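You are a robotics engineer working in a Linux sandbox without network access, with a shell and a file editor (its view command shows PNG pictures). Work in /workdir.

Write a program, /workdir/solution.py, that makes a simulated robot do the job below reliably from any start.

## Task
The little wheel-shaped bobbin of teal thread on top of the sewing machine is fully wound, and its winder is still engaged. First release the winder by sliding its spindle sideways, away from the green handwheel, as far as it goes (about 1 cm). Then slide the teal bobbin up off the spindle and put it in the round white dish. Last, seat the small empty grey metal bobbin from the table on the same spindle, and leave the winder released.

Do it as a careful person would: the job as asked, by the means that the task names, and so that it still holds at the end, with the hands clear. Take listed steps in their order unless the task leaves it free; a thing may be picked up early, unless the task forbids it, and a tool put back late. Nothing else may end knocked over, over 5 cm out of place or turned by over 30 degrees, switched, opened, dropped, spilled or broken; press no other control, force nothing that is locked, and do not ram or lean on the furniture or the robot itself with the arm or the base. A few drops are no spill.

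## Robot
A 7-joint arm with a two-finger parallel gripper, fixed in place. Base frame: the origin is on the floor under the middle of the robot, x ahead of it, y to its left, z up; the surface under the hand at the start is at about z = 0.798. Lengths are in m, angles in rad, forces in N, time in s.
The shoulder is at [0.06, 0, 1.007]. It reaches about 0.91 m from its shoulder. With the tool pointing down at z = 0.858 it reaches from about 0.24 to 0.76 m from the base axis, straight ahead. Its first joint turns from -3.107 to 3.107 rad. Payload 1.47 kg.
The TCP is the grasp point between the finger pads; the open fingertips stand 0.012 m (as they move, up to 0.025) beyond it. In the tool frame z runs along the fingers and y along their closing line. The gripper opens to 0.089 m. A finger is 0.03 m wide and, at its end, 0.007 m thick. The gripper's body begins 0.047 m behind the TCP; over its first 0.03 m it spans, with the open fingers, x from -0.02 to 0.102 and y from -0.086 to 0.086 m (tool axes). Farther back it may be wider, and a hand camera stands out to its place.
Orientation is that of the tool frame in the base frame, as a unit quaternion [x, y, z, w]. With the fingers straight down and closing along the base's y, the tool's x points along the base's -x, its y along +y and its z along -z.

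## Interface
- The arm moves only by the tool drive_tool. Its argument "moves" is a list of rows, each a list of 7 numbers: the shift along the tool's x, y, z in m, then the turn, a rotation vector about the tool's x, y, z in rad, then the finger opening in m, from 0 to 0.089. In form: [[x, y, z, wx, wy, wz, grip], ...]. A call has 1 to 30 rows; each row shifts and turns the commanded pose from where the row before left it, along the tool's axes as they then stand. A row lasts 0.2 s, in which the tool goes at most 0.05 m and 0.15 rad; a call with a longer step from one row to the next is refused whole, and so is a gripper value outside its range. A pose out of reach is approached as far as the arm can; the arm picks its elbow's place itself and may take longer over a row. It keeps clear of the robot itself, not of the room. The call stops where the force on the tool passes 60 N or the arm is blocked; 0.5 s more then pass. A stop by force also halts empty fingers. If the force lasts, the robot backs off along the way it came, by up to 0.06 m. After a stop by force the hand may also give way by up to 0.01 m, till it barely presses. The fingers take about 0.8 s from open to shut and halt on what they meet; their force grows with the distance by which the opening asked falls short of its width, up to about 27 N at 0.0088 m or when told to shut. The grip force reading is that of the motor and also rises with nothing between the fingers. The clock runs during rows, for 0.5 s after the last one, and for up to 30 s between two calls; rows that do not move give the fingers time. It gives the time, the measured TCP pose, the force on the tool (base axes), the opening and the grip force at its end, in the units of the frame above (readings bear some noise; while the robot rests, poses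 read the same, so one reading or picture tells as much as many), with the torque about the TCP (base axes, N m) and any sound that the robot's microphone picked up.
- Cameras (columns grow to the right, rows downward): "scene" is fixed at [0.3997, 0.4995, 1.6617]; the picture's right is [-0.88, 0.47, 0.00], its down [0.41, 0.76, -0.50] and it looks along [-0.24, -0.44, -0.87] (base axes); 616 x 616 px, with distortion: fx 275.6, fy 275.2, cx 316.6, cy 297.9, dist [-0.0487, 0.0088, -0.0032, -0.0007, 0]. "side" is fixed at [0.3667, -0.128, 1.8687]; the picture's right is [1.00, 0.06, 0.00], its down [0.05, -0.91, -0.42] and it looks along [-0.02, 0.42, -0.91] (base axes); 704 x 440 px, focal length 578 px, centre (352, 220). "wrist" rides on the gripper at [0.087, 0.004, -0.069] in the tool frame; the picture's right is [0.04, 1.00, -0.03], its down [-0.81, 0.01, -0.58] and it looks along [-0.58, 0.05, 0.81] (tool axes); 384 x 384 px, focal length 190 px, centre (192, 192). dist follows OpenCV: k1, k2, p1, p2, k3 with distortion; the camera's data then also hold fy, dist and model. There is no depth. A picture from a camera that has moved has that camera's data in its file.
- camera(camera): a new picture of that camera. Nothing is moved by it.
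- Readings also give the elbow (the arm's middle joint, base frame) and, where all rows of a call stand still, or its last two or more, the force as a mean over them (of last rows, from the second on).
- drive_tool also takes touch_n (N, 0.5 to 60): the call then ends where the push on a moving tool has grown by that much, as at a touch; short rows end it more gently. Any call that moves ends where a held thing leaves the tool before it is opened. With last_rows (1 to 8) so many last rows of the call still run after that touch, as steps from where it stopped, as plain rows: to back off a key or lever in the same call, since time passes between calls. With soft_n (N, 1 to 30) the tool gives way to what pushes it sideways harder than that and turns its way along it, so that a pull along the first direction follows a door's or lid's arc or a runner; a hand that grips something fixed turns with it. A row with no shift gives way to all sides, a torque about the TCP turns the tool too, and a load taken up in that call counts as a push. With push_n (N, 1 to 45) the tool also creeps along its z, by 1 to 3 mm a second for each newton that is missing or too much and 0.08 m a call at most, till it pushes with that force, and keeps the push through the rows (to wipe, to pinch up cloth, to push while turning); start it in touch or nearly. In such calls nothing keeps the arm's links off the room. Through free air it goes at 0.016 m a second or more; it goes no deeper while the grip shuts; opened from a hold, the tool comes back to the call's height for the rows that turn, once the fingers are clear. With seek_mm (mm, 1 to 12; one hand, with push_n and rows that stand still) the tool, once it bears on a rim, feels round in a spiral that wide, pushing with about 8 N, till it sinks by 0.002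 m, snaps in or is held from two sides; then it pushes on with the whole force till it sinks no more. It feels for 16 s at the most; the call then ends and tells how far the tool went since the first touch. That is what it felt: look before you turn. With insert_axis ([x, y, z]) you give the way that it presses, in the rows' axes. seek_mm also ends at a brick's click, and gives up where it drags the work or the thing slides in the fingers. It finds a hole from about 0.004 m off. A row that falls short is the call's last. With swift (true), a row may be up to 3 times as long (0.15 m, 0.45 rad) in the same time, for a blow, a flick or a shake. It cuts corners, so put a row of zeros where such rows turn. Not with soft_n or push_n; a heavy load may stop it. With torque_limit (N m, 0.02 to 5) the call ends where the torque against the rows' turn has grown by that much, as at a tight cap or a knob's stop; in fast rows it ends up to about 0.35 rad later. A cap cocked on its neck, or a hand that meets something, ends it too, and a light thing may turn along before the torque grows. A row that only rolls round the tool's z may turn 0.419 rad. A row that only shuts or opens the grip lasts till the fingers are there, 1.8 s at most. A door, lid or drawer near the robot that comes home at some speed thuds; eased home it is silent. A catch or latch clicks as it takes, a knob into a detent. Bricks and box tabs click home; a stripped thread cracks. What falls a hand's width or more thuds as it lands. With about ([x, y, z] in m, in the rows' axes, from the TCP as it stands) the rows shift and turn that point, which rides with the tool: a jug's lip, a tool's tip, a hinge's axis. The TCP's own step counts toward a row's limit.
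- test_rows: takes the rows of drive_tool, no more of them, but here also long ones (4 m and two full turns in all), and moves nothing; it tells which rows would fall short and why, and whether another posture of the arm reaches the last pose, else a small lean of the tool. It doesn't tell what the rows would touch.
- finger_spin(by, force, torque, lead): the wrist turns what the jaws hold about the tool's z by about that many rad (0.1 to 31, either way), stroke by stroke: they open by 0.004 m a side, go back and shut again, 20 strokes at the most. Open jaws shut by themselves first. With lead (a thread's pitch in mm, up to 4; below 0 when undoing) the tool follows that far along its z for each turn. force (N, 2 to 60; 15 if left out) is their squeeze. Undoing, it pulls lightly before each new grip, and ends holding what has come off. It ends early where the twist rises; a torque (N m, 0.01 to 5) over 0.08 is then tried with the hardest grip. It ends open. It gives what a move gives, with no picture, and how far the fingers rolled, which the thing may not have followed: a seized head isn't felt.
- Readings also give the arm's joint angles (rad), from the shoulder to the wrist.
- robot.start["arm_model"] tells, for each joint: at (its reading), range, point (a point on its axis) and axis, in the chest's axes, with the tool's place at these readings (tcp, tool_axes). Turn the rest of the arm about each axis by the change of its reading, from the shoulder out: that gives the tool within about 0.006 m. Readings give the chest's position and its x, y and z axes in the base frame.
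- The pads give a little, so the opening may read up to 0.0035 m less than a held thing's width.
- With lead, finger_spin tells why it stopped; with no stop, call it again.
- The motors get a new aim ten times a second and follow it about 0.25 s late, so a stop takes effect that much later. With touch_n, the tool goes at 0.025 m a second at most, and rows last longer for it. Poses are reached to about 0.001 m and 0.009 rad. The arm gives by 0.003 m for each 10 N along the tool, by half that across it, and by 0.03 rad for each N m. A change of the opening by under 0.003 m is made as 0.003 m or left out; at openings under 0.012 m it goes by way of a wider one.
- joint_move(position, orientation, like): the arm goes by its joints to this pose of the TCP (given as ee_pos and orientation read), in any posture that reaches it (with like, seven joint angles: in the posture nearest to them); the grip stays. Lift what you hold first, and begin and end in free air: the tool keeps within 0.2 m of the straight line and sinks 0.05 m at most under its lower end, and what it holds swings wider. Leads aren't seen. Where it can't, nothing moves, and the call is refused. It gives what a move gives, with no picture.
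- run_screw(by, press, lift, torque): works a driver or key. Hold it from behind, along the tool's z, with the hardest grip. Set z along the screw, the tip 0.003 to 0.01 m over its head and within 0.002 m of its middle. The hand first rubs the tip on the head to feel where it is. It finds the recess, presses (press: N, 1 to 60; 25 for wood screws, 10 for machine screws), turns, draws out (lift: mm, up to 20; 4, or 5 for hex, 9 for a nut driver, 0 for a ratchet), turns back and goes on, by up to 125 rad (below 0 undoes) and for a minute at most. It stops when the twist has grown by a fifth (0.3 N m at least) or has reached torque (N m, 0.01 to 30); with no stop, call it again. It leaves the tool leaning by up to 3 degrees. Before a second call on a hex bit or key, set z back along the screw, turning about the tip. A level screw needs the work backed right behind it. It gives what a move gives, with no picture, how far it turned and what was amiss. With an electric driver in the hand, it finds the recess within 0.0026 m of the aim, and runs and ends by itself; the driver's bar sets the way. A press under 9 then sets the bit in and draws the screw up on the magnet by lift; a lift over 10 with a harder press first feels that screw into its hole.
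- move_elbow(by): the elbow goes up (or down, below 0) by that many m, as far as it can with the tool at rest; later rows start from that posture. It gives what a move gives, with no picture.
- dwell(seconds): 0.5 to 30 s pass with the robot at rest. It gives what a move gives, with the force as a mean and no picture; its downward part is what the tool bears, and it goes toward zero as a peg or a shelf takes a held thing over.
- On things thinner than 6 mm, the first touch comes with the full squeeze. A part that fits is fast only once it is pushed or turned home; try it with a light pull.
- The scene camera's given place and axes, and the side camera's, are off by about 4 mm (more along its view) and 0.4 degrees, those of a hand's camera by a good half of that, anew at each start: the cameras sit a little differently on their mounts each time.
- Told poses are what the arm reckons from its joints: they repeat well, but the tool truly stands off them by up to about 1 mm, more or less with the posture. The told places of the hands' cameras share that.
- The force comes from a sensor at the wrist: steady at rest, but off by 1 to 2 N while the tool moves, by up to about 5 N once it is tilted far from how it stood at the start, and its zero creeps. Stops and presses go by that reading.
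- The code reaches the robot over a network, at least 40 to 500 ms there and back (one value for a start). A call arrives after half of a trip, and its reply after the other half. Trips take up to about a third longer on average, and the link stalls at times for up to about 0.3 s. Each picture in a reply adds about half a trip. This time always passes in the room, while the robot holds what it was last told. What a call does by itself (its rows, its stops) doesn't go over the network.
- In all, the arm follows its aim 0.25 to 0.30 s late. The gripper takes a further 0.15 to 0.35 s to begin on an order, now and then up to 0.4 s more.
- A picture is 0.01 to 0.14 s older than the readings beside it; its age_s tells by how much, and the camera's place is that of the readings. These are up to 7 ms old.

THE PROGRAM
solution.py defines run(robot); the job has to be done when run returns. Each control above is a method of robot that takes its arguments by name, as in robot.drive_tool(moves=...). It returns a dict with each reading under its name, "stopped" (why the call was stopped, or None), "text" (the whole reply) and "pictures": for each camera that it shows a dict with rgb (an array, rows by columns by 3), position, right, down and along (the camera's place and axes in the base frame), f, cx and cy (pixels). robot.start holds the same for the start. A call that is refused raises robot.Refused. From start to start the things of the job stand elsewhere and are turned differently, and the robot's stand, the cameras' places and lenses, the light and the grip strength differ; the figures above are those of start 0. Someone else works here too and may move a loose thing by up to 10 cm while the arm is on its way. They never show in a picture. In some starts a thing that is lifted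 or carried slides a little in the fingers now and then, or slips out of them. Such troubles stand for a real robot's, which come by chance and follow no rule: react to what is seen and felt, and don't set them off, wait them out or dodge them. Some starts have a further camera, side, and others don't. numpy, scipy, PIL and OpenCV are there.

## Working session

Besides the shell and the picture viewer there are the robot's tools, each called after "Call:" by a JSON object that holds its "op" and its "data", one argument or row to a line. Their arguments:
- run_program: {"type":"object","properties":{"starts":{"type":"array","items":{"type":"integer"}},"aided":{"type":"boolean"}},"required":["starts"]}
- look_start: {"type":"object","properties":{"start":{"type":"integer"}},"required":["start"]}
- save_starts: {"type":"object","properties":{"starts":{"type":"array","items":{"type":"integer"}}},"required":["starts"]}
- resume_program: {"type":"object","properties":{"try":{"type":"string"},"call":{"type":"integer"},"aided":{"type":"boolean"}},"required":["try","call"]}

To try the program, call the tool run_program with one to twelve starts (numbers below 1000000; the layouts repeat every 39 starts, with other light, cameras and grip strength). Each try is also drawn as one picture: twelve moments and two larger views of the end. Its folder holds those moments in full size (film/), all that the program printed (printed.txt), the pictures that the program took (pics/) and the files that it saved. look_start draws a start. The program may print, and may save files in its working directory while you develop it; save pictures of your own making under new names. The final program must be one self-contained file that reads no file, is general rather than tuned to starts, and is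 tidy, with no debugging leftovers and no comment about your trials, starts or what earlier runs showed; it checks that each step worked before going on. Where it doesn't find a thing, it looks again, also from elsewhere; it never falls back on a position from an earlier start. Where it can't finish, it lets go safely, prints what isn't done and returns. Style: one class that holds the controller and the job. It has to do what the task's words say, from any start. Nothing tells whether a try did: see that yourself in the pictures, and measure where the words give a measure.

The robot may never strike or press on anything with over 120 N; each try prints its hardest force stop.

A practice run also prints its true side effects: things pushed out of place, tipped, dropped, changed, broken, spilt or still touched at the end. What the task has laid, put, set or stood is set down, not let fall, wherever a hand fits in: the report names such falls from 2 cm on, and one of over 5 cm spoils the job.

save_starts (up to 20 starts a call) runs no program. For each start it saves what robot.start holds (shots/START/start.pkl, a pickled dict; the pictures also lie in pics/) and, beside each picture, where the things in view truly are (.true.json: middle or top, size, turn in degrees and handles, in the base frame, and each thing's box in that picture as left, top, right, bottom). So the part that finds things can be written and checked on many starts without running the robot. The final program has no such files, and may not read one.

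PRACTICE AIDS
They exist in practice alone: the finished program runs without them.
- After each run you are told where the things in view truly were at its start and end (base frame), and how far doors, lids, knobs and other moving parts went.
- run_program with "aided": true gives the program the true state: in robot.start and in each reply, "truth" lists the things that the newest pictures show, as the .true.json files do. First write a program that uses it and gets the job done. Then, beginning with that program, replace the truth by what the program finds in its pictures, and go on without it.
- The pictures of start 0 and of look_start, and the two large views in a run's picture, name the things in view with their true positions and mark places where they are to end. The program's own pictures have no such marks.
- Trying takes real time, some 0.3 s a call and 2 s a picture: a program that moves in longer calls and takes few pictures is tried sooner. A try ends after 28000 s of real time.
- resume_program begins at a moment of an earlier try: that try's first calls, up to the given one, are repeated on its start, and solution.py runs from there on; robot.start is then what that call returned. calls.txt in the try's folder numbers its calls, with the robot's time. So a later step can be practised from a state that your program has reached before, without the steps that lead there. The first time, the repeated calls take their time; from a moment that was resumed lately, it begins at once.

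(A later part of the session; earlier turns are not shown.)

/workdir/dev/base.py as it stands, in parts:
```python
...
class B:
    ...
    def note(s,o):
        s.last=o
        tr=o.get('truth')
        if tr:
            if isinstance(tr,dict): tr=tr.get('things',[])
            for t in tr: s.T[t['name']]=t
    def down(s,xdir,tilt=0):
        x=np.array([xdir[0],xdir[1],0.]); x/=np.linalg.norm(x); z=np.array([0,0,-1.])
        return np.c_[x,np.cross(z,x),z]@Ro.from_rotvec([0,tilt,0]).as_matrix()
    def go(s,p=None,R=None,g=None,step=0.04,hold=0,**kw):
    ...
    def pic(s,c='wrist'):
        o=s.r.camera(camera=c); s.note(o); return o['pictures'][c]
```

View /workdir/runs/003_start0/film.png

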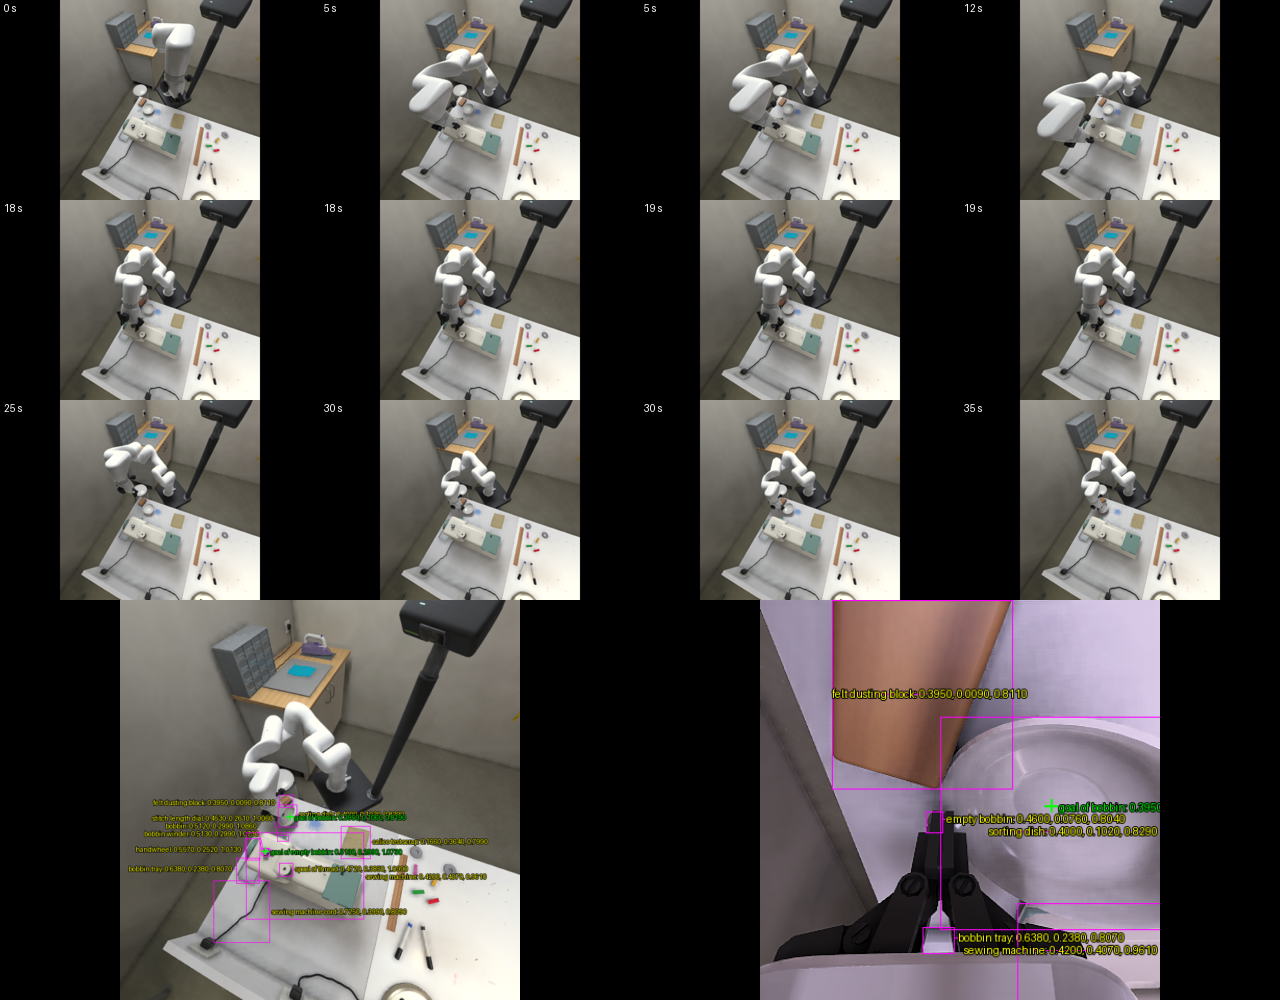

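```bash
cd /workdir/dev; cat > mont.py <<'E'
import sys,cv2,numpy as np,os
def mont(files,out,n=4,scale=1.0):
    ims=[]
    for f in files:
        im=cv2.imread(f) if isinstance(f,str) else f
        if scale!=1: im=cv2.resize(im,None,fx=scale,fy=scale,interpolation=cv2.INTER_CUBIC if scale>1 else cv2.INTER_AREA)
        if ims and im.shape!=ims[0].shape: im=cv2.resize(im,ims[0].shape[1::-1])
        if isinstance(f,str): cv2.putText(im,os.path.basename(f)[:3],(5,20),0,0.6,(0,255,255),2)
        ims.append(im)
    while len(ims)%n: ims.append(np.zeros_like(ims[0]))
    cv2.imwrite(out,np.vstack([np.hstack(ims[i:i+n]) for i in range(0,len(ims),n)]))
if __name__=='__main__':
    mont(sys.argv[4:],sys.argv[1],int(sys.argv[2]),float(sys.argv[3]))
E
python3 mont.py a.png 4 1 $(ls ../runs/003_start0/pics/*wrist.png | tail -n +2)
```

```text
(no output)
```

View /workdir/dev/a.png

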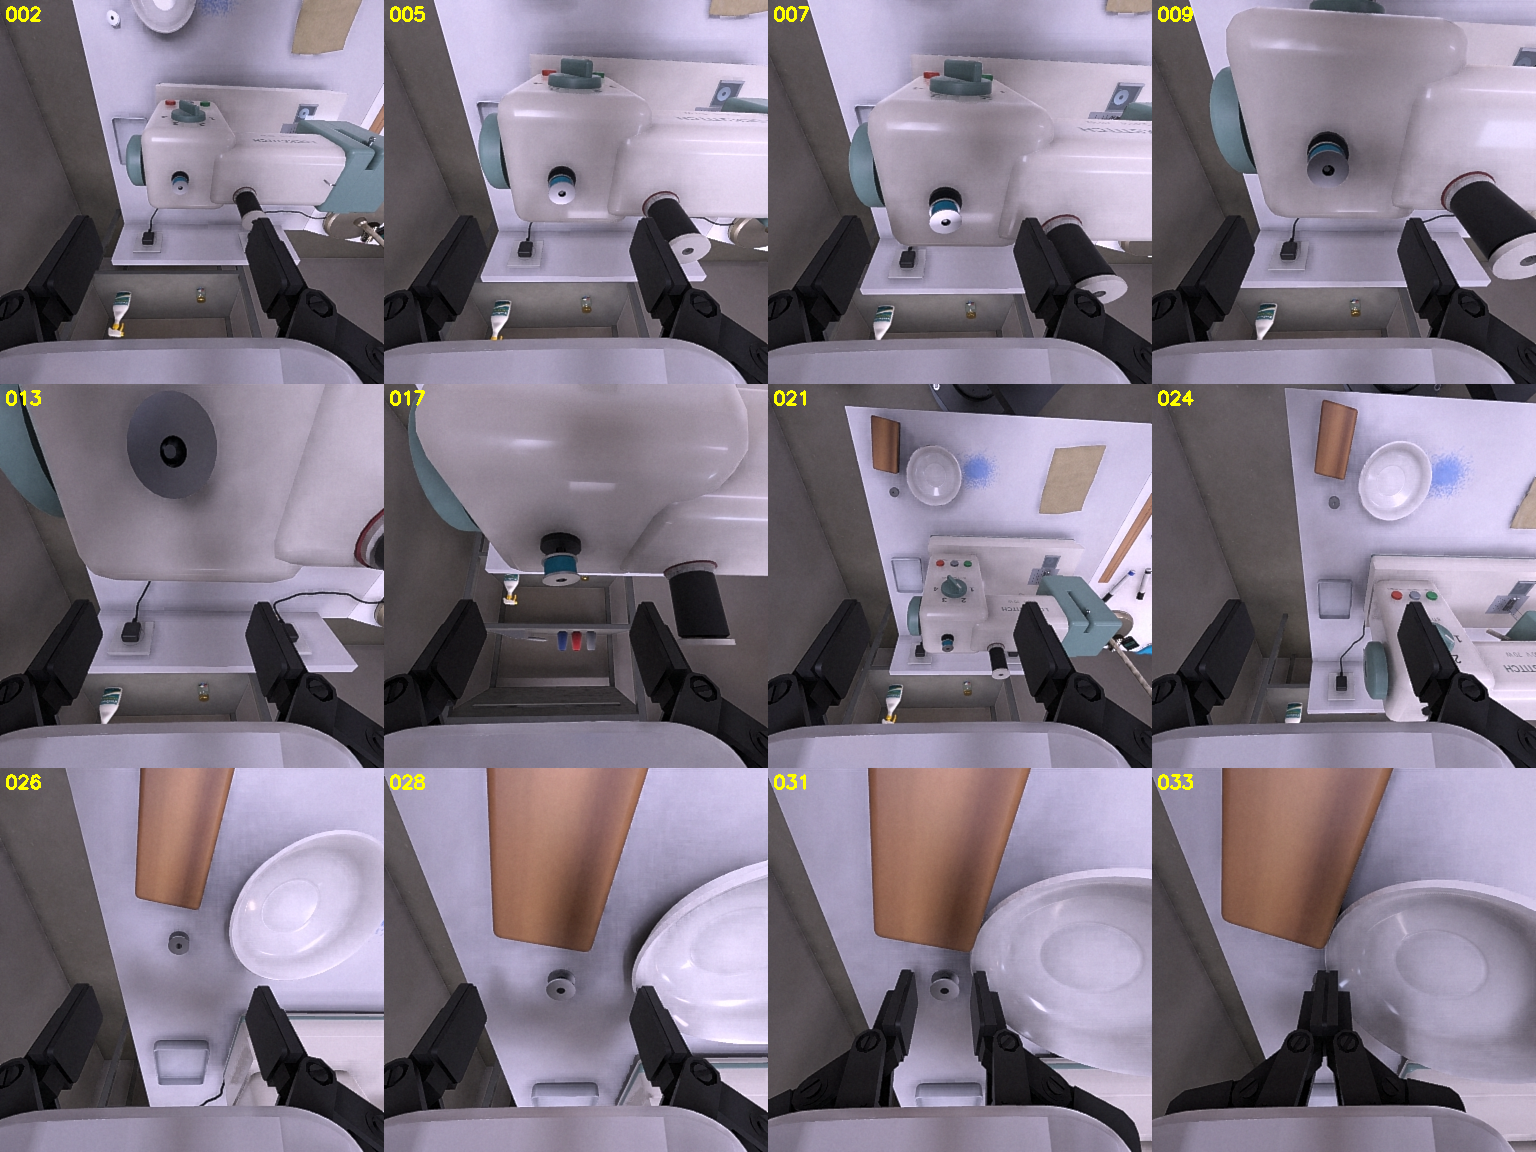

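```bash
cd /workdir/dev; python3 -c "
from mont import *
P='../runs/003_start0/pics/%s_wrist.png'
L=[]
for n,(x,y),h in (('005',(178,186),32),('007',(177,210),32),('009',(176,160),32),('013',(172,64),64),('017',(177,176),32),('028',(177,217),32)):
    im=cv2.imread(P%n)[y-h:y+h,x-h:x+h]
    im=(255*(im/255.)**0.7).astype(np.uint8)
    L.append(cv2.resize(im,(448,448),interpolation=cv2.INTER_CUBIC))
mont(L,'a.png',3)
"
```

```text
(no output)
```

View /workdir/dev/a.png

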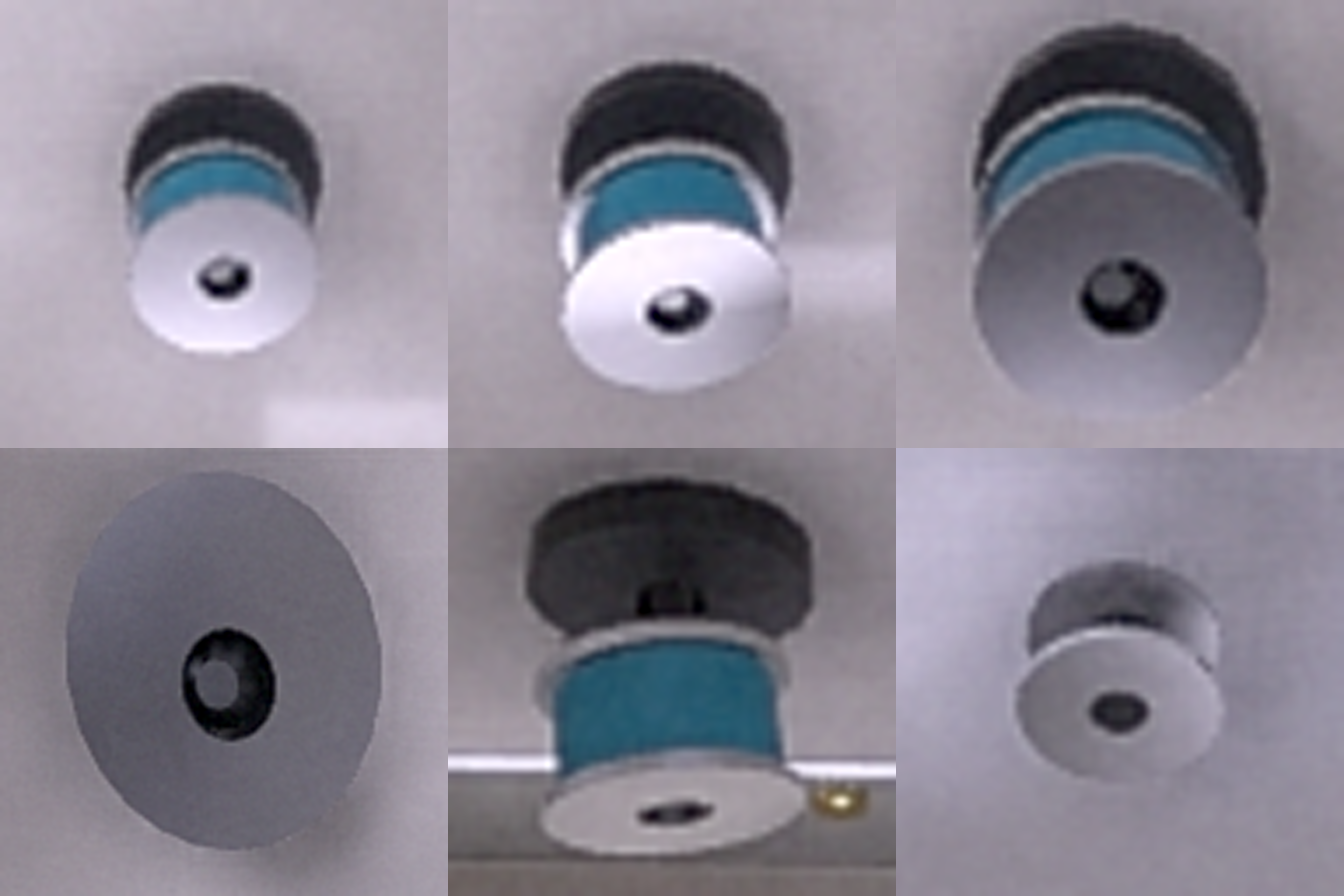

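```bash
cd /workdir; cat >> dev/base.py <<'E'
    def fk(s,q):
        m=s.model
        p=np.array(m['tcp']); R=np.array(m['tool_axes']).T
        for i in range(6,-1,-1):
            T=Ro.from_rotvec(np.array(m['axis'][i])*(q[i]-m['at'][i])).as_matrix(); o=np.array(m['point'][i])
            p=o+T@(p-o); R=T@R
        return p+np.array(s.r.start['chest position']),R
    def jm(s,p,R):
        from scipy.optimize import least_squares
        s.model=s.r.start['arm_model']
        def f(q):
            pp,RR=s.fk(q); return np.r_[pp-p,0.3*Ro.from_matrix(RR.T@R).as_rotvec(),0.05*q[2]]
        az=np.arctan2(p[1],p[0]-0.06)
        q=least_squares(f,[az,0,0,1.2,0,1.95,0]).x
        o=s.r.joint_move(position=list(map(float,p)),orientation=list(map(float,Ro.from_matrix(R).as_quat())),like=list(map(float,q)))
        print('jm',q,o['text']); s.note(o); s.p=np.array(p); s.R=R
E
cat dev/base.py > solution.py; cat >> solution.py <<'E'
def run(robot):
    s=B(robot)
    w=s.T['bobbin winder']; c=np.array(w['centre']); a=np.array(w['axis']); a/=np.linalg.norm(a); b=np.array([-a[1],a[0],0]); Z=np.array([0,0,1.])
    R=s.down(b)
    s.jm(c+0.17*Z-0.2*b,R); s.pic()
    o=s.go(c+0.12*Z,R); s.pic(); print(o['text'])
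    s.go(c+0.06*Z,g=0.036); s.pic()
    s.go(c+0.06*Z-0.04*b); s.pic()
    s.go(c+0.06*Z)
    s.go(c+0.030*Z,step=0.005); s.pic()
    s.go(g=0.0); s.go(hold=2); s.pic(); print(s.T['bobbin'],s.T['bobbin winder'])
    for i in range(10):
        o=s.go(s.p-0.0015*a,hold=2)
        if 'sound' in o['text'] or 'click' in o['text']: print(o['text'])
        if np.linalg.norm(o['force'])>25: break
    s.pic(); print(s.T['bobbin'],s.T['bobbin winder'])
    s.go(c+0.030*Z-0.012*a,hold=2)
    s.pic(); print(s.T['bobbin'],s.T['bobbin winder'])
    for i in range(10):
        o=s.go(s.p+0.002*Z,hold=2)
    s.pic(); print(s.T['bobbin'],s.T['bobbin winder'])
    s.go(s.p+0.02*Z); s.pic()
    s.go(s.p-0.04*b); s.go(s.p-0.03*Z); s.pic()
    s.go(s.p-0.02*b+0.01*Z); s.go(R=s.down(b,-0.5)); s.pic()
E
```

```text
(no output)
```

Call:
{"op": "run_program", "data": {
  "starts": [0],
  "aided": true
}}

```text
start 0: the program ran to its end; ended at 67 s after 46 calls; force stops 0; side effects: bobbin teal is still touched; picture: runs/004_start0/film.png
truly, at the start (base frame, m): bobbin winder middle [0.513, 0.299, 1.073], slid to 0.012 (shut 0.0, open 0.012); bobbin middle [0.512, 0.299, 1.086], turned -49.0 degrees; sorting dish top [0.365, 0.125, 0.806], turned -144.0 degrees; empty bobbin middle [0.458, 0.077, 0.804], turned 87.0 degrees; bobbin winder spindle top [0.513, 0.299, 1.073], turned -49.0 degrees; spool of thread middle [0.472, 0.385, 1.099], turned -49.0 degrees; stitch length dial middle [0.453, 0.261, 1.006], turned to -30.0 degrees (shut -90.0, open 90.0); sew key middle [0.435, 0.287, 0.92], slid to -0.0 (shut 0.0, open 0.003); sewing machine middle [0.42, 0.407, 0.961], turned -49.0 degrees; reverse key middle [0.455, 0.264, 0.92], slid to -0.0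 (shut 0.0, open 0.003); handwheel middle [0.557, 0.252, 1.013], turned to -0.0 degrees (shut 0.0, open 360.0); sewing machine power key middle [0.476, 0.24, 0.92], slid to -0.0 (shut 0.0, open 0.003); bobbin cover middle [0.306, 0.467, 0.87], slid to 0.0 (shut 0.0, open 0.038)
truly, at the end (base frame, m): bobbin winder middle [0.505, 0.308, 1.073], slid to 0.0 (shut 0.0, open 0.012); bobbin middle [0.453, 0.264, 1.109], turned -49.0 degrees; sorting dish top [0.365, 0.125, 0.806], turned -144.0 degrees; empty bobbin middle [0.458, 0.077, 0.804], turned 87.0 degrees; bobbin winder spindle top [0.505, 0.308, 1.073], turned -49.0 degrees; spring catch of the winder spindle middle [0.507, 0.306, 1.08], slid to -0.0 (shut 0.0, open 0.002); stitch length dial middle [0.453, 0.261, 1.006], turned to -30.0 degrees (shut -90.0, open 90.0); spool of thread middle [0.472, 0.385, 1.099], turned -49.0 degrees; handwheel middle [0.557, 0.252, 1.013], turned to -0.0 degrees (shut 0.0, open 360.0); reverse key middle [0.455, 0.264, 0.92], slid to -0.0 (shut 0.0, open 0.003); sew key middle [0.435, 0.287, 0.92], slid to -0.0 (shut 0.0, open 0.003); sewing machine power key middle [0.476, 0.24, 0.92], slid to -0.0 (shut 0.0, open 0.003); sewing machine middle [0.42, 0.407, 0.961], turned -49.0 degrees; sorting dish middle [0.365, 0.125, 0.818], turned -144.0 degrees; bobbin cover middle [0.306, 0.467, 0.87], slid to 0.0 (shut 0.0, open 0.038); bobbin tray middle [0.638, 0.238, 0.807], turned 41.0 degrees
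truly, parts that move: bobbin winder slides from 0 (shut) to 12 (open) mm: 12 at the start, -0 to 12 on the way, 0 at the end; stitch length dial turns from -90 (shut) to 90 (open) degrees: -30 at the start, -30 to -30 on the way, -30 at the end; sew key slides from 0 (shut) to 3 (open) mm: -0 at the start, -0 to -0 on the way, -0 at the end; reverse key slides from 0 (shut) to 3 (open) mm: -0 at the start, -0 to -0 on the way, -0 at the end; handwheel turns from 0 (shut) to 360 (open) degrees: -0 at the start, -0 to -0 on the way, -0 at the end; sewing machine power key slides from 0 (shut) to 3 (open) mm: -0 at the start, -0 to -0 on the way, -0 at the end; bobbin cover slides from 0 (shut) to 38 (open) mm: 0 at the start, 0 to 0 on the way, 0 at the end; spring catch of the winder spindle slides from 0 (shut) to 2 (open) mm: -0 at the start, -0 to -0 on the way, -0 at the end
0011] F [0.1, 0.3, -1.6] open 0.0205 26.6 None [] t 43.9
go [0.5052 0.3081 1.109 ] -> [0.5054 0.3081 1.1095] err [ 0.1996 -0.0195  0.5   ] rot [ 0.0026 -0.0012 -0.0011] F [0.1, 0.0, -0.2] open 0.0205 27.0 None [] t 45.5
go [0.5052 0.3081 1.111 ] -> [0.5051 0.3082 1.1114] err [-0.1004  0.0805  0.4   ] rot [ 0.0026 -0.0012 -0.0011] F [0.1, 0.0, -0.3] open 0.0205 27.3 None [] t 47.1
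go [0.5052 0.3081 1.113 ] -> [0.5053 0.3083 1.1135] err [0.0996 0.1805 0.5   ] rot [ 0.0026 -0.0012 -0.0011] F [0.0, 0.0, -0.2] open 0.0205 26.7 None [] t 48.7
go [0.5052 0.3081 1.115 ] -> [0.5053 0.3081 1.1153] err [ 0.0996 -0.0195  0.3   ] rot [ 0.0026 -0.0012 -0.0011] F [-0.1, -0.1, -0.2] open 0.0205 26.6 None [] t 50.3
go [0.5052 0.3081 1.117 ] -> [0.5051 0.3083 1.1171] err [-0.1004  0.1805  0.1   ] rot [ 0.0026 -0.0012 -0.0011] F [-0.1, -0.2, -0.4] open 0.0205 27.1 None [] t 51.9
go [0.5052 0.3081 1.119 ] -> [0.5053 0.3081 1.1194] err [ 0.0996 -0.0195  0.4   ] rot [ 0.0026 -0.0012 -0.0011] F [0.0, -0.3, -0.1] open 0.0205 26.6 None [] t 53.6
go [0.5052 0.3081 1.121 ] -> [0.5051 0.3083 1.1213] err [-0.1004  0.1805  0.3   ] rot [ 0.0026 -0.0012 -0.0011] F [0.0, 0.0, -0.2] open 0.0205 27.3 None [] t 55.1
go [0.5052 0.3081 1.123 ] -> [0.5052 0.3082 1.1233] err [-0.0004  0.0805  0.3   ] rot [ 0.0026 -0.0012 -0.0011] F [-0.3, -0.1, -0.4] open 0.0205 27.0 None [] t 56.7
{'name': 'bobbin', 'centre': [0.505, 0.308, 1.107], 'size': [0.021, 0.021, 0.012], 'yaw': -50.0, 'tilt': 1, 'foot_top_z': [1.101, 1.113]} {'name': 'bobbin winder', 'centre': [0.505, 0.308, 1.073], 'handles': [[0.505, 0.308, 1.081]], 'moves': 'slides', 'axis': [0.65, -0.76, 0.0], 'now': 0.0, 'shut_open': [0.0, 0.012]}
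go [0.5052 0.3081 1.143 ] -> [0.5053 0.3083 1.1431] err [0.0996 0.1805 0.1   ] rot [ 0.0026 -0.0012 -0.0011] F [-0.1, -0.3, -0.2] open 0.0205 27.3 None [] t 58.6
go [0.4748 0.2821 1.143 ] -> [0.4752 0.2819 1.1432] err [ 0.3981 -0.2208  0.2   ] rot [ 0.0019  0.0007 -0.0011] F [0.0, 0.1, -0.1] open 0.0205 27.1 None [] t 60.5
go [0.4748 0.2821 1.113 ] -> [0.4748 0.2814 1.1138] err [-0.0019 -0.7208  0.8   ] rot [ 0.0019  0.0007 -0.0011] F [-0.4, 0.0, -0.5] open 0.0205 26.8 None [] t 61.8
go [0.4596 0.2691 1.123 ] -> [0.4595 0.2689 1.1231] err [-0.1027 -0.2215  0.1   ] rot [ 0.0026 -0.0012 -0.0011] F [0.0, -0.2, -0.2] open 0.0205 26.6 None [] t 63.7
go [0.4596 0.2691 1.123 ] -> [0.4593 0.2692 1.1227] err [-0.3027  0.0785 -0.3   ] rot [-0.0011 -0.0019 -0.0049] F [0.4, 0.2, -0.2] open 0.0205 27.4 None [] t 65.8
```

```bash
cd /workdir/dev; sed -e 's/rot \[[^]]*\]//; s/go \[[^]]*\] ->//; s/.handles.*.axis.//' ../runs/004_start0/printed.txt | grep -v chest | head -56; python3 mont.py a.png 4 1 $(ls ../runs/004_start0/pics/*wrist.png | tail -n +2)
```

```text
jm [ 0.5114 -0.273   0.      1.5066  0.      1.9082 -0.1961] t: 3.4
ee_pos: [0.3613, 0.1692, 1.2433]
orientation: [0.938, 0.347, -0.001, -0.003]
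force: [-0.2, 0.1, -0.2]
torque: [-0.02, -0.03, 0.0]
opening: 0.0889
finger_force: 0.1
joint angles: [0.515, -0.271, -0.005, 1.503, 0.003, 1.911, -0.197]
elbow: [0.0358, -0.0139, 1.3031]
 [0.5126 0.2991 1.194 ] err [-0.4  0.1  1. ]  F [0.0, 0.1, 0.4] open 0.0889 0.0 None [] t 6.3
t: 6.3
ee_pos: [0.5126, 0.2991, 1.194]
orientation: [0.938, 0.348, -0.001, -0.002]
force: [0.0, 0.1, 0.4]
torque: [-0.02, 0.0, 0.0]
opening: 0.0889
finger_force: 0.0
joint angles: [0.557, 0.44, 0.049, 0.778, -0.017, 1.925, -0.117]
elbow: [0.2048, 0.0931, 1.2502]
joints allow a turn about the tool's z of: [3.316, -2.967]
 [0.5123 0.2991 1.133 ] err [-0.7  0.1  0. ]  F [0.1, 0.0, 0.0] open 0.0357 0.0 None [] t 9.0
 [0.4823 0.2722 1.134 ] err [-0.3015 -0.8013  1.    ]  F [-0.3, 0.0, 0.0] open 0.0357 0.1 None [] t 11.1
 [0.5131 0.2989 1.1341] err [ 0.1 -0.1  1.1]  F [-0.1, 0.3, -0.3] open 0.0357 0.0 None [] t 13.8
 [0.5128 0.2988 1.1032] err [-0.2 -0.2  0.2]  F [0.2, -0.2, -0.2] open 0.0357 0.1 None [] t 16.9
 [0.5128 0.2988 1.1027] err [-0.2 -0.2 -0.3]  F [0.3, 0.2, 0.1] open 0.0205 26.8 None [] t 19.4
 [0.5128 0.2988 1.1027] err [-0.2 -0.2 -0.3]  F [0.0, 0.1, 0.1] open 0.0205 26.5 None [] t 21.0
{'name': 'bobbin', 'centre': [0.513, 0.299, 1.086], 'size': [0.021, 0.021, 0.012], 'yaw': -50.0, 'tilt': 1, 'foot_top_z': [1.08, 1.092]} {'name': 'bobbin winder', 'centre': [0.513, 0.299, 1.073], : [0.65, -0.76, 0.0], 'now': 0.012, 'shut_open': [0.0, 0.012]}
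 [0.5124 0.2992 1.1031] err [ 0.375  -0.9399  0.1   ]  F [0.6, -2.4, 0.1] open 0.0205 26.9 None [] t 23.3
 [0.5111 0.3008 1.1031] err [ 0.0499 -0.4799  0.1   ]  F [0.7, -2.0, 0.1] open 0.0205 27.2 None [] t 24.9
 [0.5099 0.3023 1.103 ] err [-0.1751 -0.1198  0.    ]  F [0.6, -2.1, -0.2] open 0.0205 27.3 None [] t 26.5
 [0.5095 0.3028 1.103 ] err [ 0.3998 -0.7598  0.    ]  F [-0.1, -2.8, 0.0] open 0.0205 27.0 None [] t 28.1
 [0.5084 0.3041 1.1031] err [ 0.2748 -0.5997  0.1   ]  F [0.5, -2.1, -0.1] open 0.0205 26.7 None [] t 29.8
 [0.5074 0.3055 1.1032] err [ 0.2497 -0.3397  0.2   ]  F [0.6, -2.3, -0.1] open 0.0205 27.1 None [] t 31.4
 [0.5061 0.3069 1.103 ] err [-0.0753 -0.0796  0.    ]  F [0.7, -1.4, -0.1] open 0.0205 27.2 None [] t 33.0
 [0.5057 0.3073 1.103 ] err [ 0.4996 -0.8195  0.    ]  F [0.5, -2.4, -0.1] open 0.0205 26.7 None [] t 34.6
 [0.5047 0.3085 1.1031] err [ 0.4746 -0.7595  0.1   ]  F [1.1, -2.3, -0.2] open 0.0205 26.6 None [] t 36.2
 [0.5048 0.3085 1.1031] err [ 1.5495 -1.8994  0.1   ]  F [2.5, -3.5, 0.3] open 0.0205 27.4 None [] t 37.8
{'name': 'bobbin', 'centre': [0.504, 0.309, 1.086], 'size': [0.021, 0.021, 0.012], 'yaw': -50.0, 'tilt': 1, 'foot_top_z': [1.08, 1.092]} {'name': 'bobbin winder', 'centre': [0.505, 0.308, 1.073], : [0.65, -0.76, 0.0], 'now': -0.0, 'shut_open': [0.0, 0.012]}
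 [0.5048 0.3085 1.1031] err [-0.4004  0.3805  0.1   ]  F [0.6, -0.8, 0.0] open 0.0205 27.1 None [] t 40.0
{'name': 'bobbin', 'centre': [0.504, 0.309, 1.086], 'size': [0.021, 0.021, 0.012], 'yaw': -50.0, 'tilt': 1, 'foot_top_z': [1.08, 1.092]} {'name': 'bobbin winder', 'centre': [0.505, 0.308, 1.073], : [0.65, -0.76, 0.0], 'now': -0.0, 'shut_open': [0.0, 0.012]}
 [0.5053 0.3079 1.1047] err [ 0.0996 -0.2195 -0.3   ]  F [0.4, -0.3, -2.1] open 0.0205 27.0 None [] t 42.3
 [0.5052 0.3082 1.1066] err [-0.0004  0.0805 -0.4   ]  F [0.1, 0.3, -1.6] open 0.0205 26.6 None [] t 43.9
 [0.5054 0.3081 1.1095] err [ 0.1996 -0.0195  0.5   ]  F [0.1, 0.0, -0.2] open 0.0205 27.0 None [] t 45.5
 [0.5051 0.3082 1.1114] err [-0.1004  0.0805  0.4   ]  F [0.1, 0.0, -0.3] open 0.0205 27.3 None [] t 47.1
 [0.5053 0.3083 1.1135] err [0.0996 0.1805 0.5   ]  F [0.0, 0.0, -0.2] open 0.0205 26.7 None [] t 48.7
 [0.5053 0.3081 1.1153] err [ 0.0996 -0.0195  0.3   ]  F [-0.1, -0.1, -0.2] open 0.0205 26.6 None [] t 50.3
 [0.5051 0.3083 1.1171] err [-0.1004  0.1805  0.1   ]  F [-0.1, -0.2, -0.4] open 0.0205 27.1 None [] t 51.9
 [0.5053 0.3081 1.1194] err [ 0.0996 -0.0195  0.4   ]  F [0.0, -0.3, -0.1] open 0.0205 26.6 None [] t 53.6
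 [0.5051 0.3083 1.1213] err [-0.1004  0.1805  0.3   ]  F [0.0, 0.0, -0.2] open 0.0205 27.3 None [] t 55.1
 [0.5052 0.3082 1.1233] err [-0.0004  0.0805  0.3   ]  F [-0.3, -0.1, -0.4] open 0.0205 27.0 None [] t 56.7
{'name': 'bobbin', 'centre': [0.505, 0.308, 1.107], 'size': [0.021, 0.021, 0.012], 'yaw': -50.0, 'tilt': 1, 'foot_top_z': [1.101, 1.113]} {'name': 'bobbin winder', 'centre': [0.505, 0.308, 1.073], : [0.65, -0.76, 0.0], 'now': 0.0, 'shut_open': [0.0, 0.012]}
 [0.5053 0.3083 1.1431] err [0.0996 0.1805 0.1   ]  F [-0.1, -0.3, -0.2] open 0.0205 27.3 None [] t 58.6
 [0.4752 0.2819 1.1432] err [ 0.3981 -0.2208  0.2   ]  F [0.0, 0.1, -0.1] open 0.0205 27.1 None [] t 60.5
 [0.4748 0.2814 1.1138] err [-0.0019 -0.7208  0.8   ]  F [-0.4, 0.0, -0.5] open 0.0205 26.8 None [] t 61.8
 [0.4595 0.2689 1.1231] err [-0.1027 -0.2215  0.1   ]  F [0.0, -0.2, -0.2] open 0.0205 26.6 None [] t 63.7
 [0.4593 0.2692 1.1227] err [-0.3027  0.0785 -0.3   ]  F [0.4, 0.2, -0.2] open 0.0205 27.4 None [] t 65.8
```

View /workdir/dev/a.png

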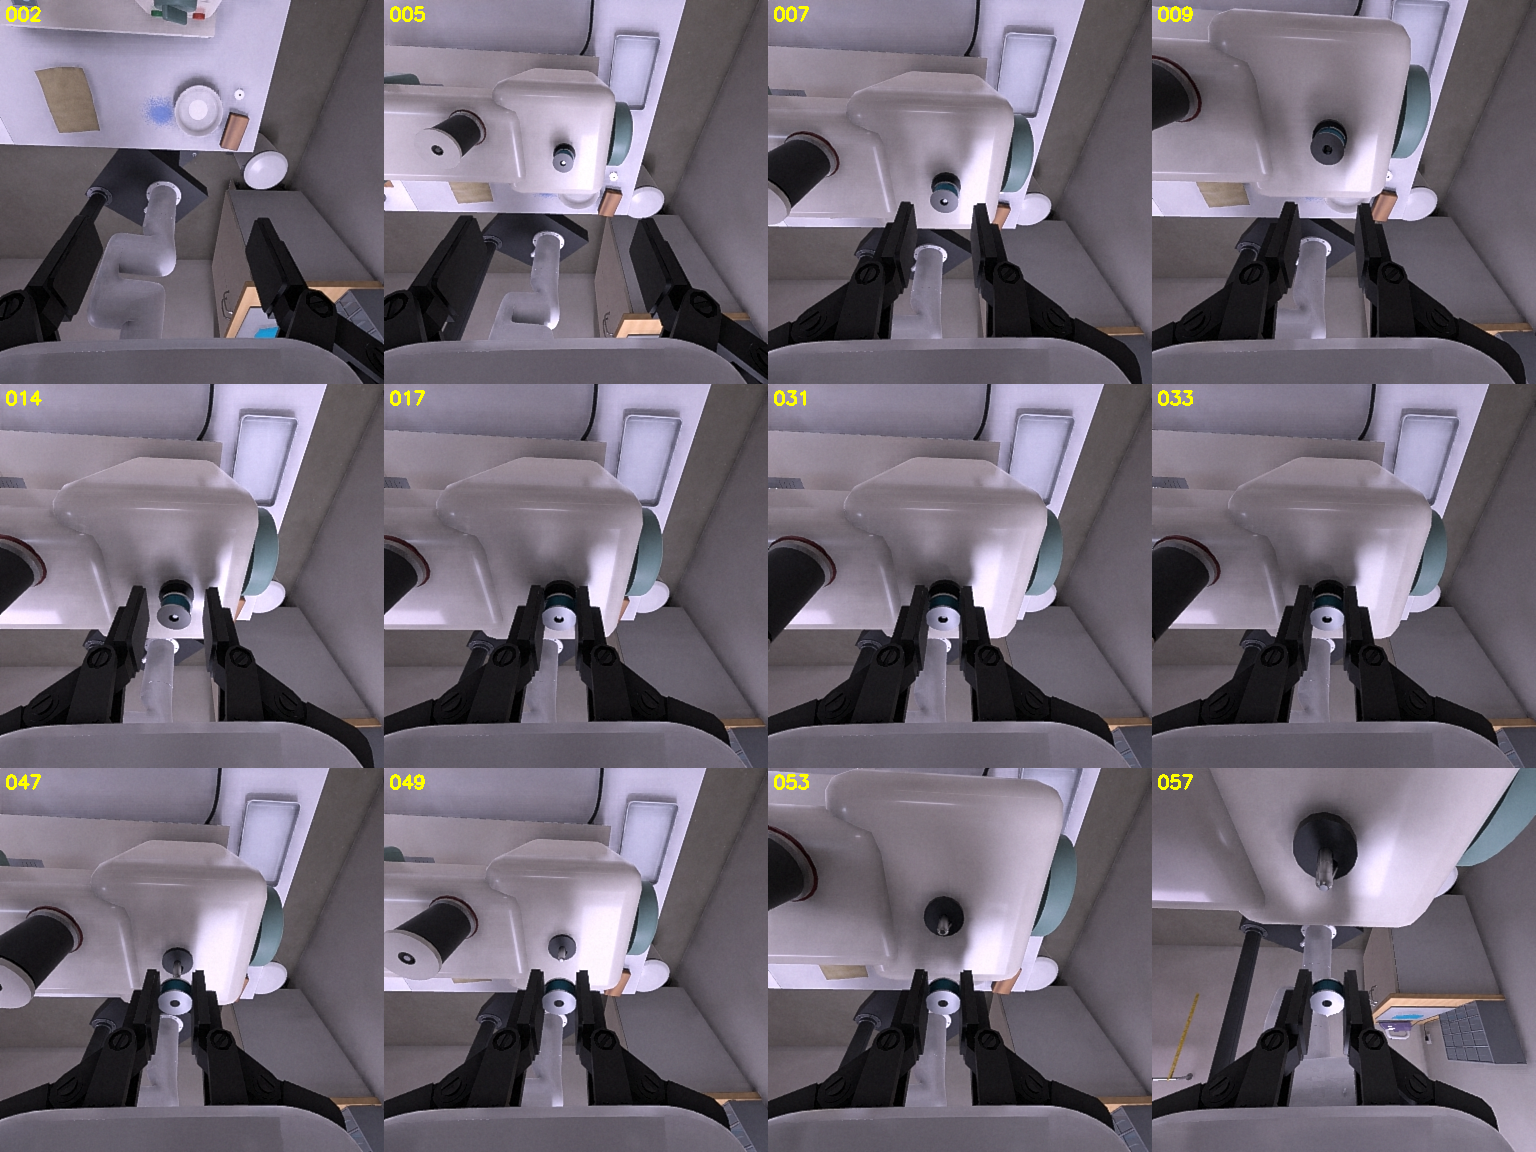

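```bash
cd /workdir; cat dev/base.py > solution.py; cat >> solution.py <<'E'
def run(robot):
    s=B(robot); s.g=0
    c=np.array([0.5052,0.3081,1.073]); a=np.array([0.65,-0.76,0]); b=np.array([-a[1],a[0],0]); Z=np.array([0,0,1.])
    def st(*n):
        print({k:{x:v for x,v in s.T[k].items() if x in('centre','tilt','now','foot_top_z','axis')} for k in n if k in s.T})
    R=s.down(b)
    s.go(s.p+0.05*Z,R)
    d=np.array([0.365,0.125,0.806])
    s.go([d[0],d[1],s.p[2]]); s.pic()
    s.go(d+0.12*Z); s.pic()
    s.go(d+0.035*Z)
    o=s.go(d+0.010*Z,step=0.001,touch_n=2); print(o['text'][:400]); s.pic(); st('bobbin')
    s.go(hold=2)
    s.go(g=0.028); s.pic(); st('bobbin')
    s.go(d+0.1*Z); s.pic()
    e=np.array([0.458,0.077,0.804])
    s.go(e+0.1*Z,g=0.034); s.pic()
    s.go(e+0.03*Z); s.pic()
    o=s.go(e+0.01*Z,step=0.001,touch_n=2); print(o['text'][:400])
    s.go(hold=2)
    s.go(s.p+0.0015*Z,hold=2); s.pic()
    s.go(g=0); s.pic(); st('empty bobbin')
    s.go(e+0.35*Z); s.pic(); st('empty bobbin')
    s.go(c+0.08*Z)
    o=s.go(c+0.048*Z); s.pic(); st('empty bobbin')
    s.p=np.array(o['ee_pos']); o=s.go(c+0.047*Z)
    for i in range(16):
        o=s.go(s.p-0.002*Z,hold=2)
        if 'sound' in o['text'] or 'click' in o['text']: print(o['text'])
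        if i>5 and i%2: s.pic(); st('empty bobbin','spring catch of the winder spindle','bobbin winder')
        if np.linalg.norm(o['force'])>20: break
    s.pic(); st('empty bobbin','spring catch of the winder spindle','bobbin winder')
    s.go(np.array(o['ee_pos']))
    s.go(g=0.034); s.pic(); st('empty bobbin','spring catch of the winder spindle','bobbin winder')
    s.go(s.p+0.03*Z); robot.dwell(seconds=10); s.pic(); st('empty bobbin','spring catch of the winder spindle','bobbin winder')
E
```

```text
(no output)
```

Call:
{"op": "resume_program", "data": {
  "try": "004_start0",
  "call": 45,
  "aided": true
}}

```text
start 0: the program ran to its end; ended at 156 s after 57 calls; force stops 0; side effects: the hand isn't clear of bobbin empty; picture: runs/005_start0/film.png
truly, at the start (base frame, m): bobbin winder middle [0.513, 0.299, 1.073], slid to 0.012 (shut 0.0, open 0.012); bobbin middle [0.512, 0.299, 1.086], turned -49.0 degrees; sorting dish top [0.365, 0.125, 0.806], turned -144.0 degrees; empty bobbin middle [0.458, 0.077, 0.804], turned 87.0 degrees; bobbin winder spindle top [0.513, 0.299, 1.073], turned -49.0 degrees; spool of thread middle [0.472, 0.385, 1.099], turned -49.0 degrees; stitch length dial middle [0.453, 0.261, 1.006], turned to -30.0 degrees (shut -90.0, open 90.0); sew key middle [0.435, 0.287, 0.92], slid to -0.0 (shut 0.0, open 0.003); sewing machine middle [0.42, 0.407, 0.961], turned -49.0 degrees; reverse key middle [0.455, 0.264, 0.92], slid to -0.0 (shut 0.0, open 0.003); handwheel middle [0.557, 0.252, 1.013], turned to -0.0 degrees (shut 0.0, open 360.0); sewing machine power key middle [0.476, 0.24, 0.92], slid to -0.0 (shut 0.0, open 0.003); bobbin cover middle [0.306, 0.467, 0.87], slid to 0.0 (shut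 0.0, open 0.038)
truly, at the end (base frame, m): bobbin winder middle [0.505, 0.308, 1.073], slid to 0.0 (shut 0.0, open 0.012); bobbin middle [0.366, 0.124, 0.811], turned -65.0 degrees; sorting dish top [0.365, 0.126, 0.806], turned -144.0 degrees; empty bobbin middle [0.505, 0.308, 1.081], turned 87.0 degrees; bobbin winder spindle top [0.505, 0.308, 1.073], turned -49.0 degrees; spool of thread middle [0.472, 0.385, 1.099], turned -49.0 degrees; handwheel middle [0.557, 0.252, 1.013], turned to 0.0 degrees (shut 0.0, open 360.0); stitch length dial middle [0.453, 0.261, 1.006], turned to -30.0 degrees (shut -90.0, open 90.0); reverse key middle [0.455, 0.264, 0.92], slid to -0.0 (shut 0.0, open 0.003); sew key middle [0.435, 0.287, 0.92], slid to -0.0 (shut 0.0, open 0.003); sewing machine power key middle [0.476, 0.24, 0.92], slid to -0.0 (shut 0.0, open 0.003); sewing machine middle [0.42, 0.407, 0.961], turned -49.0 degrees; bobbin tray middle [0.638, 0.238, 0.807], turned 41.0 degrees; bobbin cover middle [0.306, 0.467, 0.87], slid to 0.0 (shut 0.0, open 0.038); sorting dish middle [0.365, 0.126, 0.818], turned -144.0 degrees; sewing machine cord middle [0.725, 0.399, 0.809]
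truly, parts that move: bobbin winder slides from 0 (shut) to 12 (open) mm: 12 at the start, -0 to 12 on the way, 0 at the end; stitch length dial turns from -90 (shut) to 90 (open) degrees: -30 at the start, -30 to -30 on the way, -30 at the end; sew key slides from 0 (shut) to 3 (open) mm: -0 at the start, -0 to -0 on the way, -0 at the end; reverse key slides from 0 (shut) to 3 (open) mm: -0 at the start, -0 to -0 on the way, -0 at the end; handwheel turns from 0 (shut) to 360 (open) degrees: -0 at the start, -0 to -0 on the way, 0 at the end; sewing machine power key slides from 0 (shut) to 3 (open) mm: -0 at the start, -0 to -0 on the way, -0 at the end; bobbin cover slides from 0 (shut) to 38 (open) mm: 0 at the start, 0 to 0 on the way, 0 at the end
 0.3081 1.098 ] -> [0.5053 0.3077 1.0986] err [ 0.1 -0.4  0.6] rot [-0.0014  0.0038  0.0008] F [-0.1, -0.3, 3.7] open 0.0201 26.0 None [] t 129.0
go [0.5052 0.3081 1.096 ] -> [0.5053 0.3077 1.0982] err [ 0.1 -0.4  2.2] rot [-0.0021  0.0056  0.0008] F [-0.1, -0.6, 5.6] open 0.0201 27.1 None [] t 130.6
{'empty bobbin': {'centre': [0.505, 0.308, 1.081], 'tilt': 0, 'foot_top_z': [1.075, 1.087]}, 'bobbin winder': {'centre': [0.505, 0.308, 1.073], 'axis': [0.65, -0.76, 0.0], 'now': 0.0}}
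go [0.5052 0.3081 1.094 ] -> [0.5052 0.3076 1.0981] err [ 0.  -0.5  4.1] rot [-0.0009  0.0082  0.0008] F [-0.6, -0.9, 8.6] open 0.0201 27.1 None [] t 132.8
go [0.5052 0.3081 1.092 ] -> [0.5051 0.3077 1.0981] err [-0.1 -0.4  6.1] rot [-0.0009  0.0082  0.0008] F [-0.7, -1.0, 9.9] open 0.0201 26.9 None [] t 134.4
{'empty bobbin': {'centre': [0.505, 0.308, 1.081], 'tilt': 1, 'foot_top_z': [1.075, 1.087]}, 'bobbin winder': {'centre': [0.505, 0.308, 1.073], 'axis': [0.65, -0.76, 0.0], 'now': 0.0}}
go [0.5052 0.3081 1.09  ] -> [0.5051 0.3077 1.0981] err [-0.1 -0.4  8.1] rot [-0.0023  0.012   0.0008] F [-1.1, -1.4, 12.4] open 0.0201 27.0 None [] t 136.7
go [0.5052 0.3081 1.088 ] -> [0.505  0.3077 1.098 ] err [-0.2 -0.4 10. ] rot [-0.003   0.0138  0.0008] F [-1.7, -2.0, 15.2] open 0.0201 27.2 None [] t 138.3
{'empty bobbin': {'centre': [0.505, 0.308, 1.081], 'tilt': 1, 'foot_top_z': [1.075, 1.087]}, 'bobbin winder': {'centre': [0.505, 0.308, 1.073], 'axis': [0.65, -0.76, 0.0], 'now': 0.0}}
{'empty bobbin': {'centre': [0.505, 0.308, 1.081], 'tilt': 1, 'foot_top_z': [1.075, 1.087]}, 'bobbin winder': {'centre': [0.505, 0.308, 1.073], 'axis': [0.65, -0.76, 0.0], 'now': 0.0}}
go [0.505  0.3077 1.098 ] -> [0.5052 0.3078 1.0981] err [0.2 0.1 0.1] rot [-0.0021  0.0056  0.0033] F [0.3, 0.0, 3.9] open 0.0201 27.2 None [] t 140.9
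go [0.505  0.3077 1.098 ] -> [0.5053 0.3076 1.0967] err [ 0.3 -0.1 -1.3] rot [-0.0021  0.0056  0.0033] F [-0.1, -0.1, -0.3] open 0.0338 0.0 None [] t 142.7
{'empty bobbin': {'centre': [0.505, 0.308, 1.081], 'tilt': 0, 'foot_top_z': [1.075, 1.087]}, 'bobbin winder': {'centre': [0.505, 0.308, 1.073], 'axis': [0.65, -0.76, 0.0], 'now': 0.0}}
go [0.505  0.3077 1.128 ] -> [0.5044 0.3077 1.1266] err [-0.6  0.  -1.4] rot [-0.0021  0.0056  0.0008] F [0.0, -0.1, -0.4] open 0.0338 0.2 None [] t 144.6
{'empty bobbin': {'centre': [0.505, 0.308, 1.081], 'tilt': 0, 'foot_top_z': [1.075, 1.087]}, 'bobbin winder': {'centre': [0.505, 0.308, 1.073], 'axis': [0.65, -0.76, 0.0], 'now': 0.0}}
```

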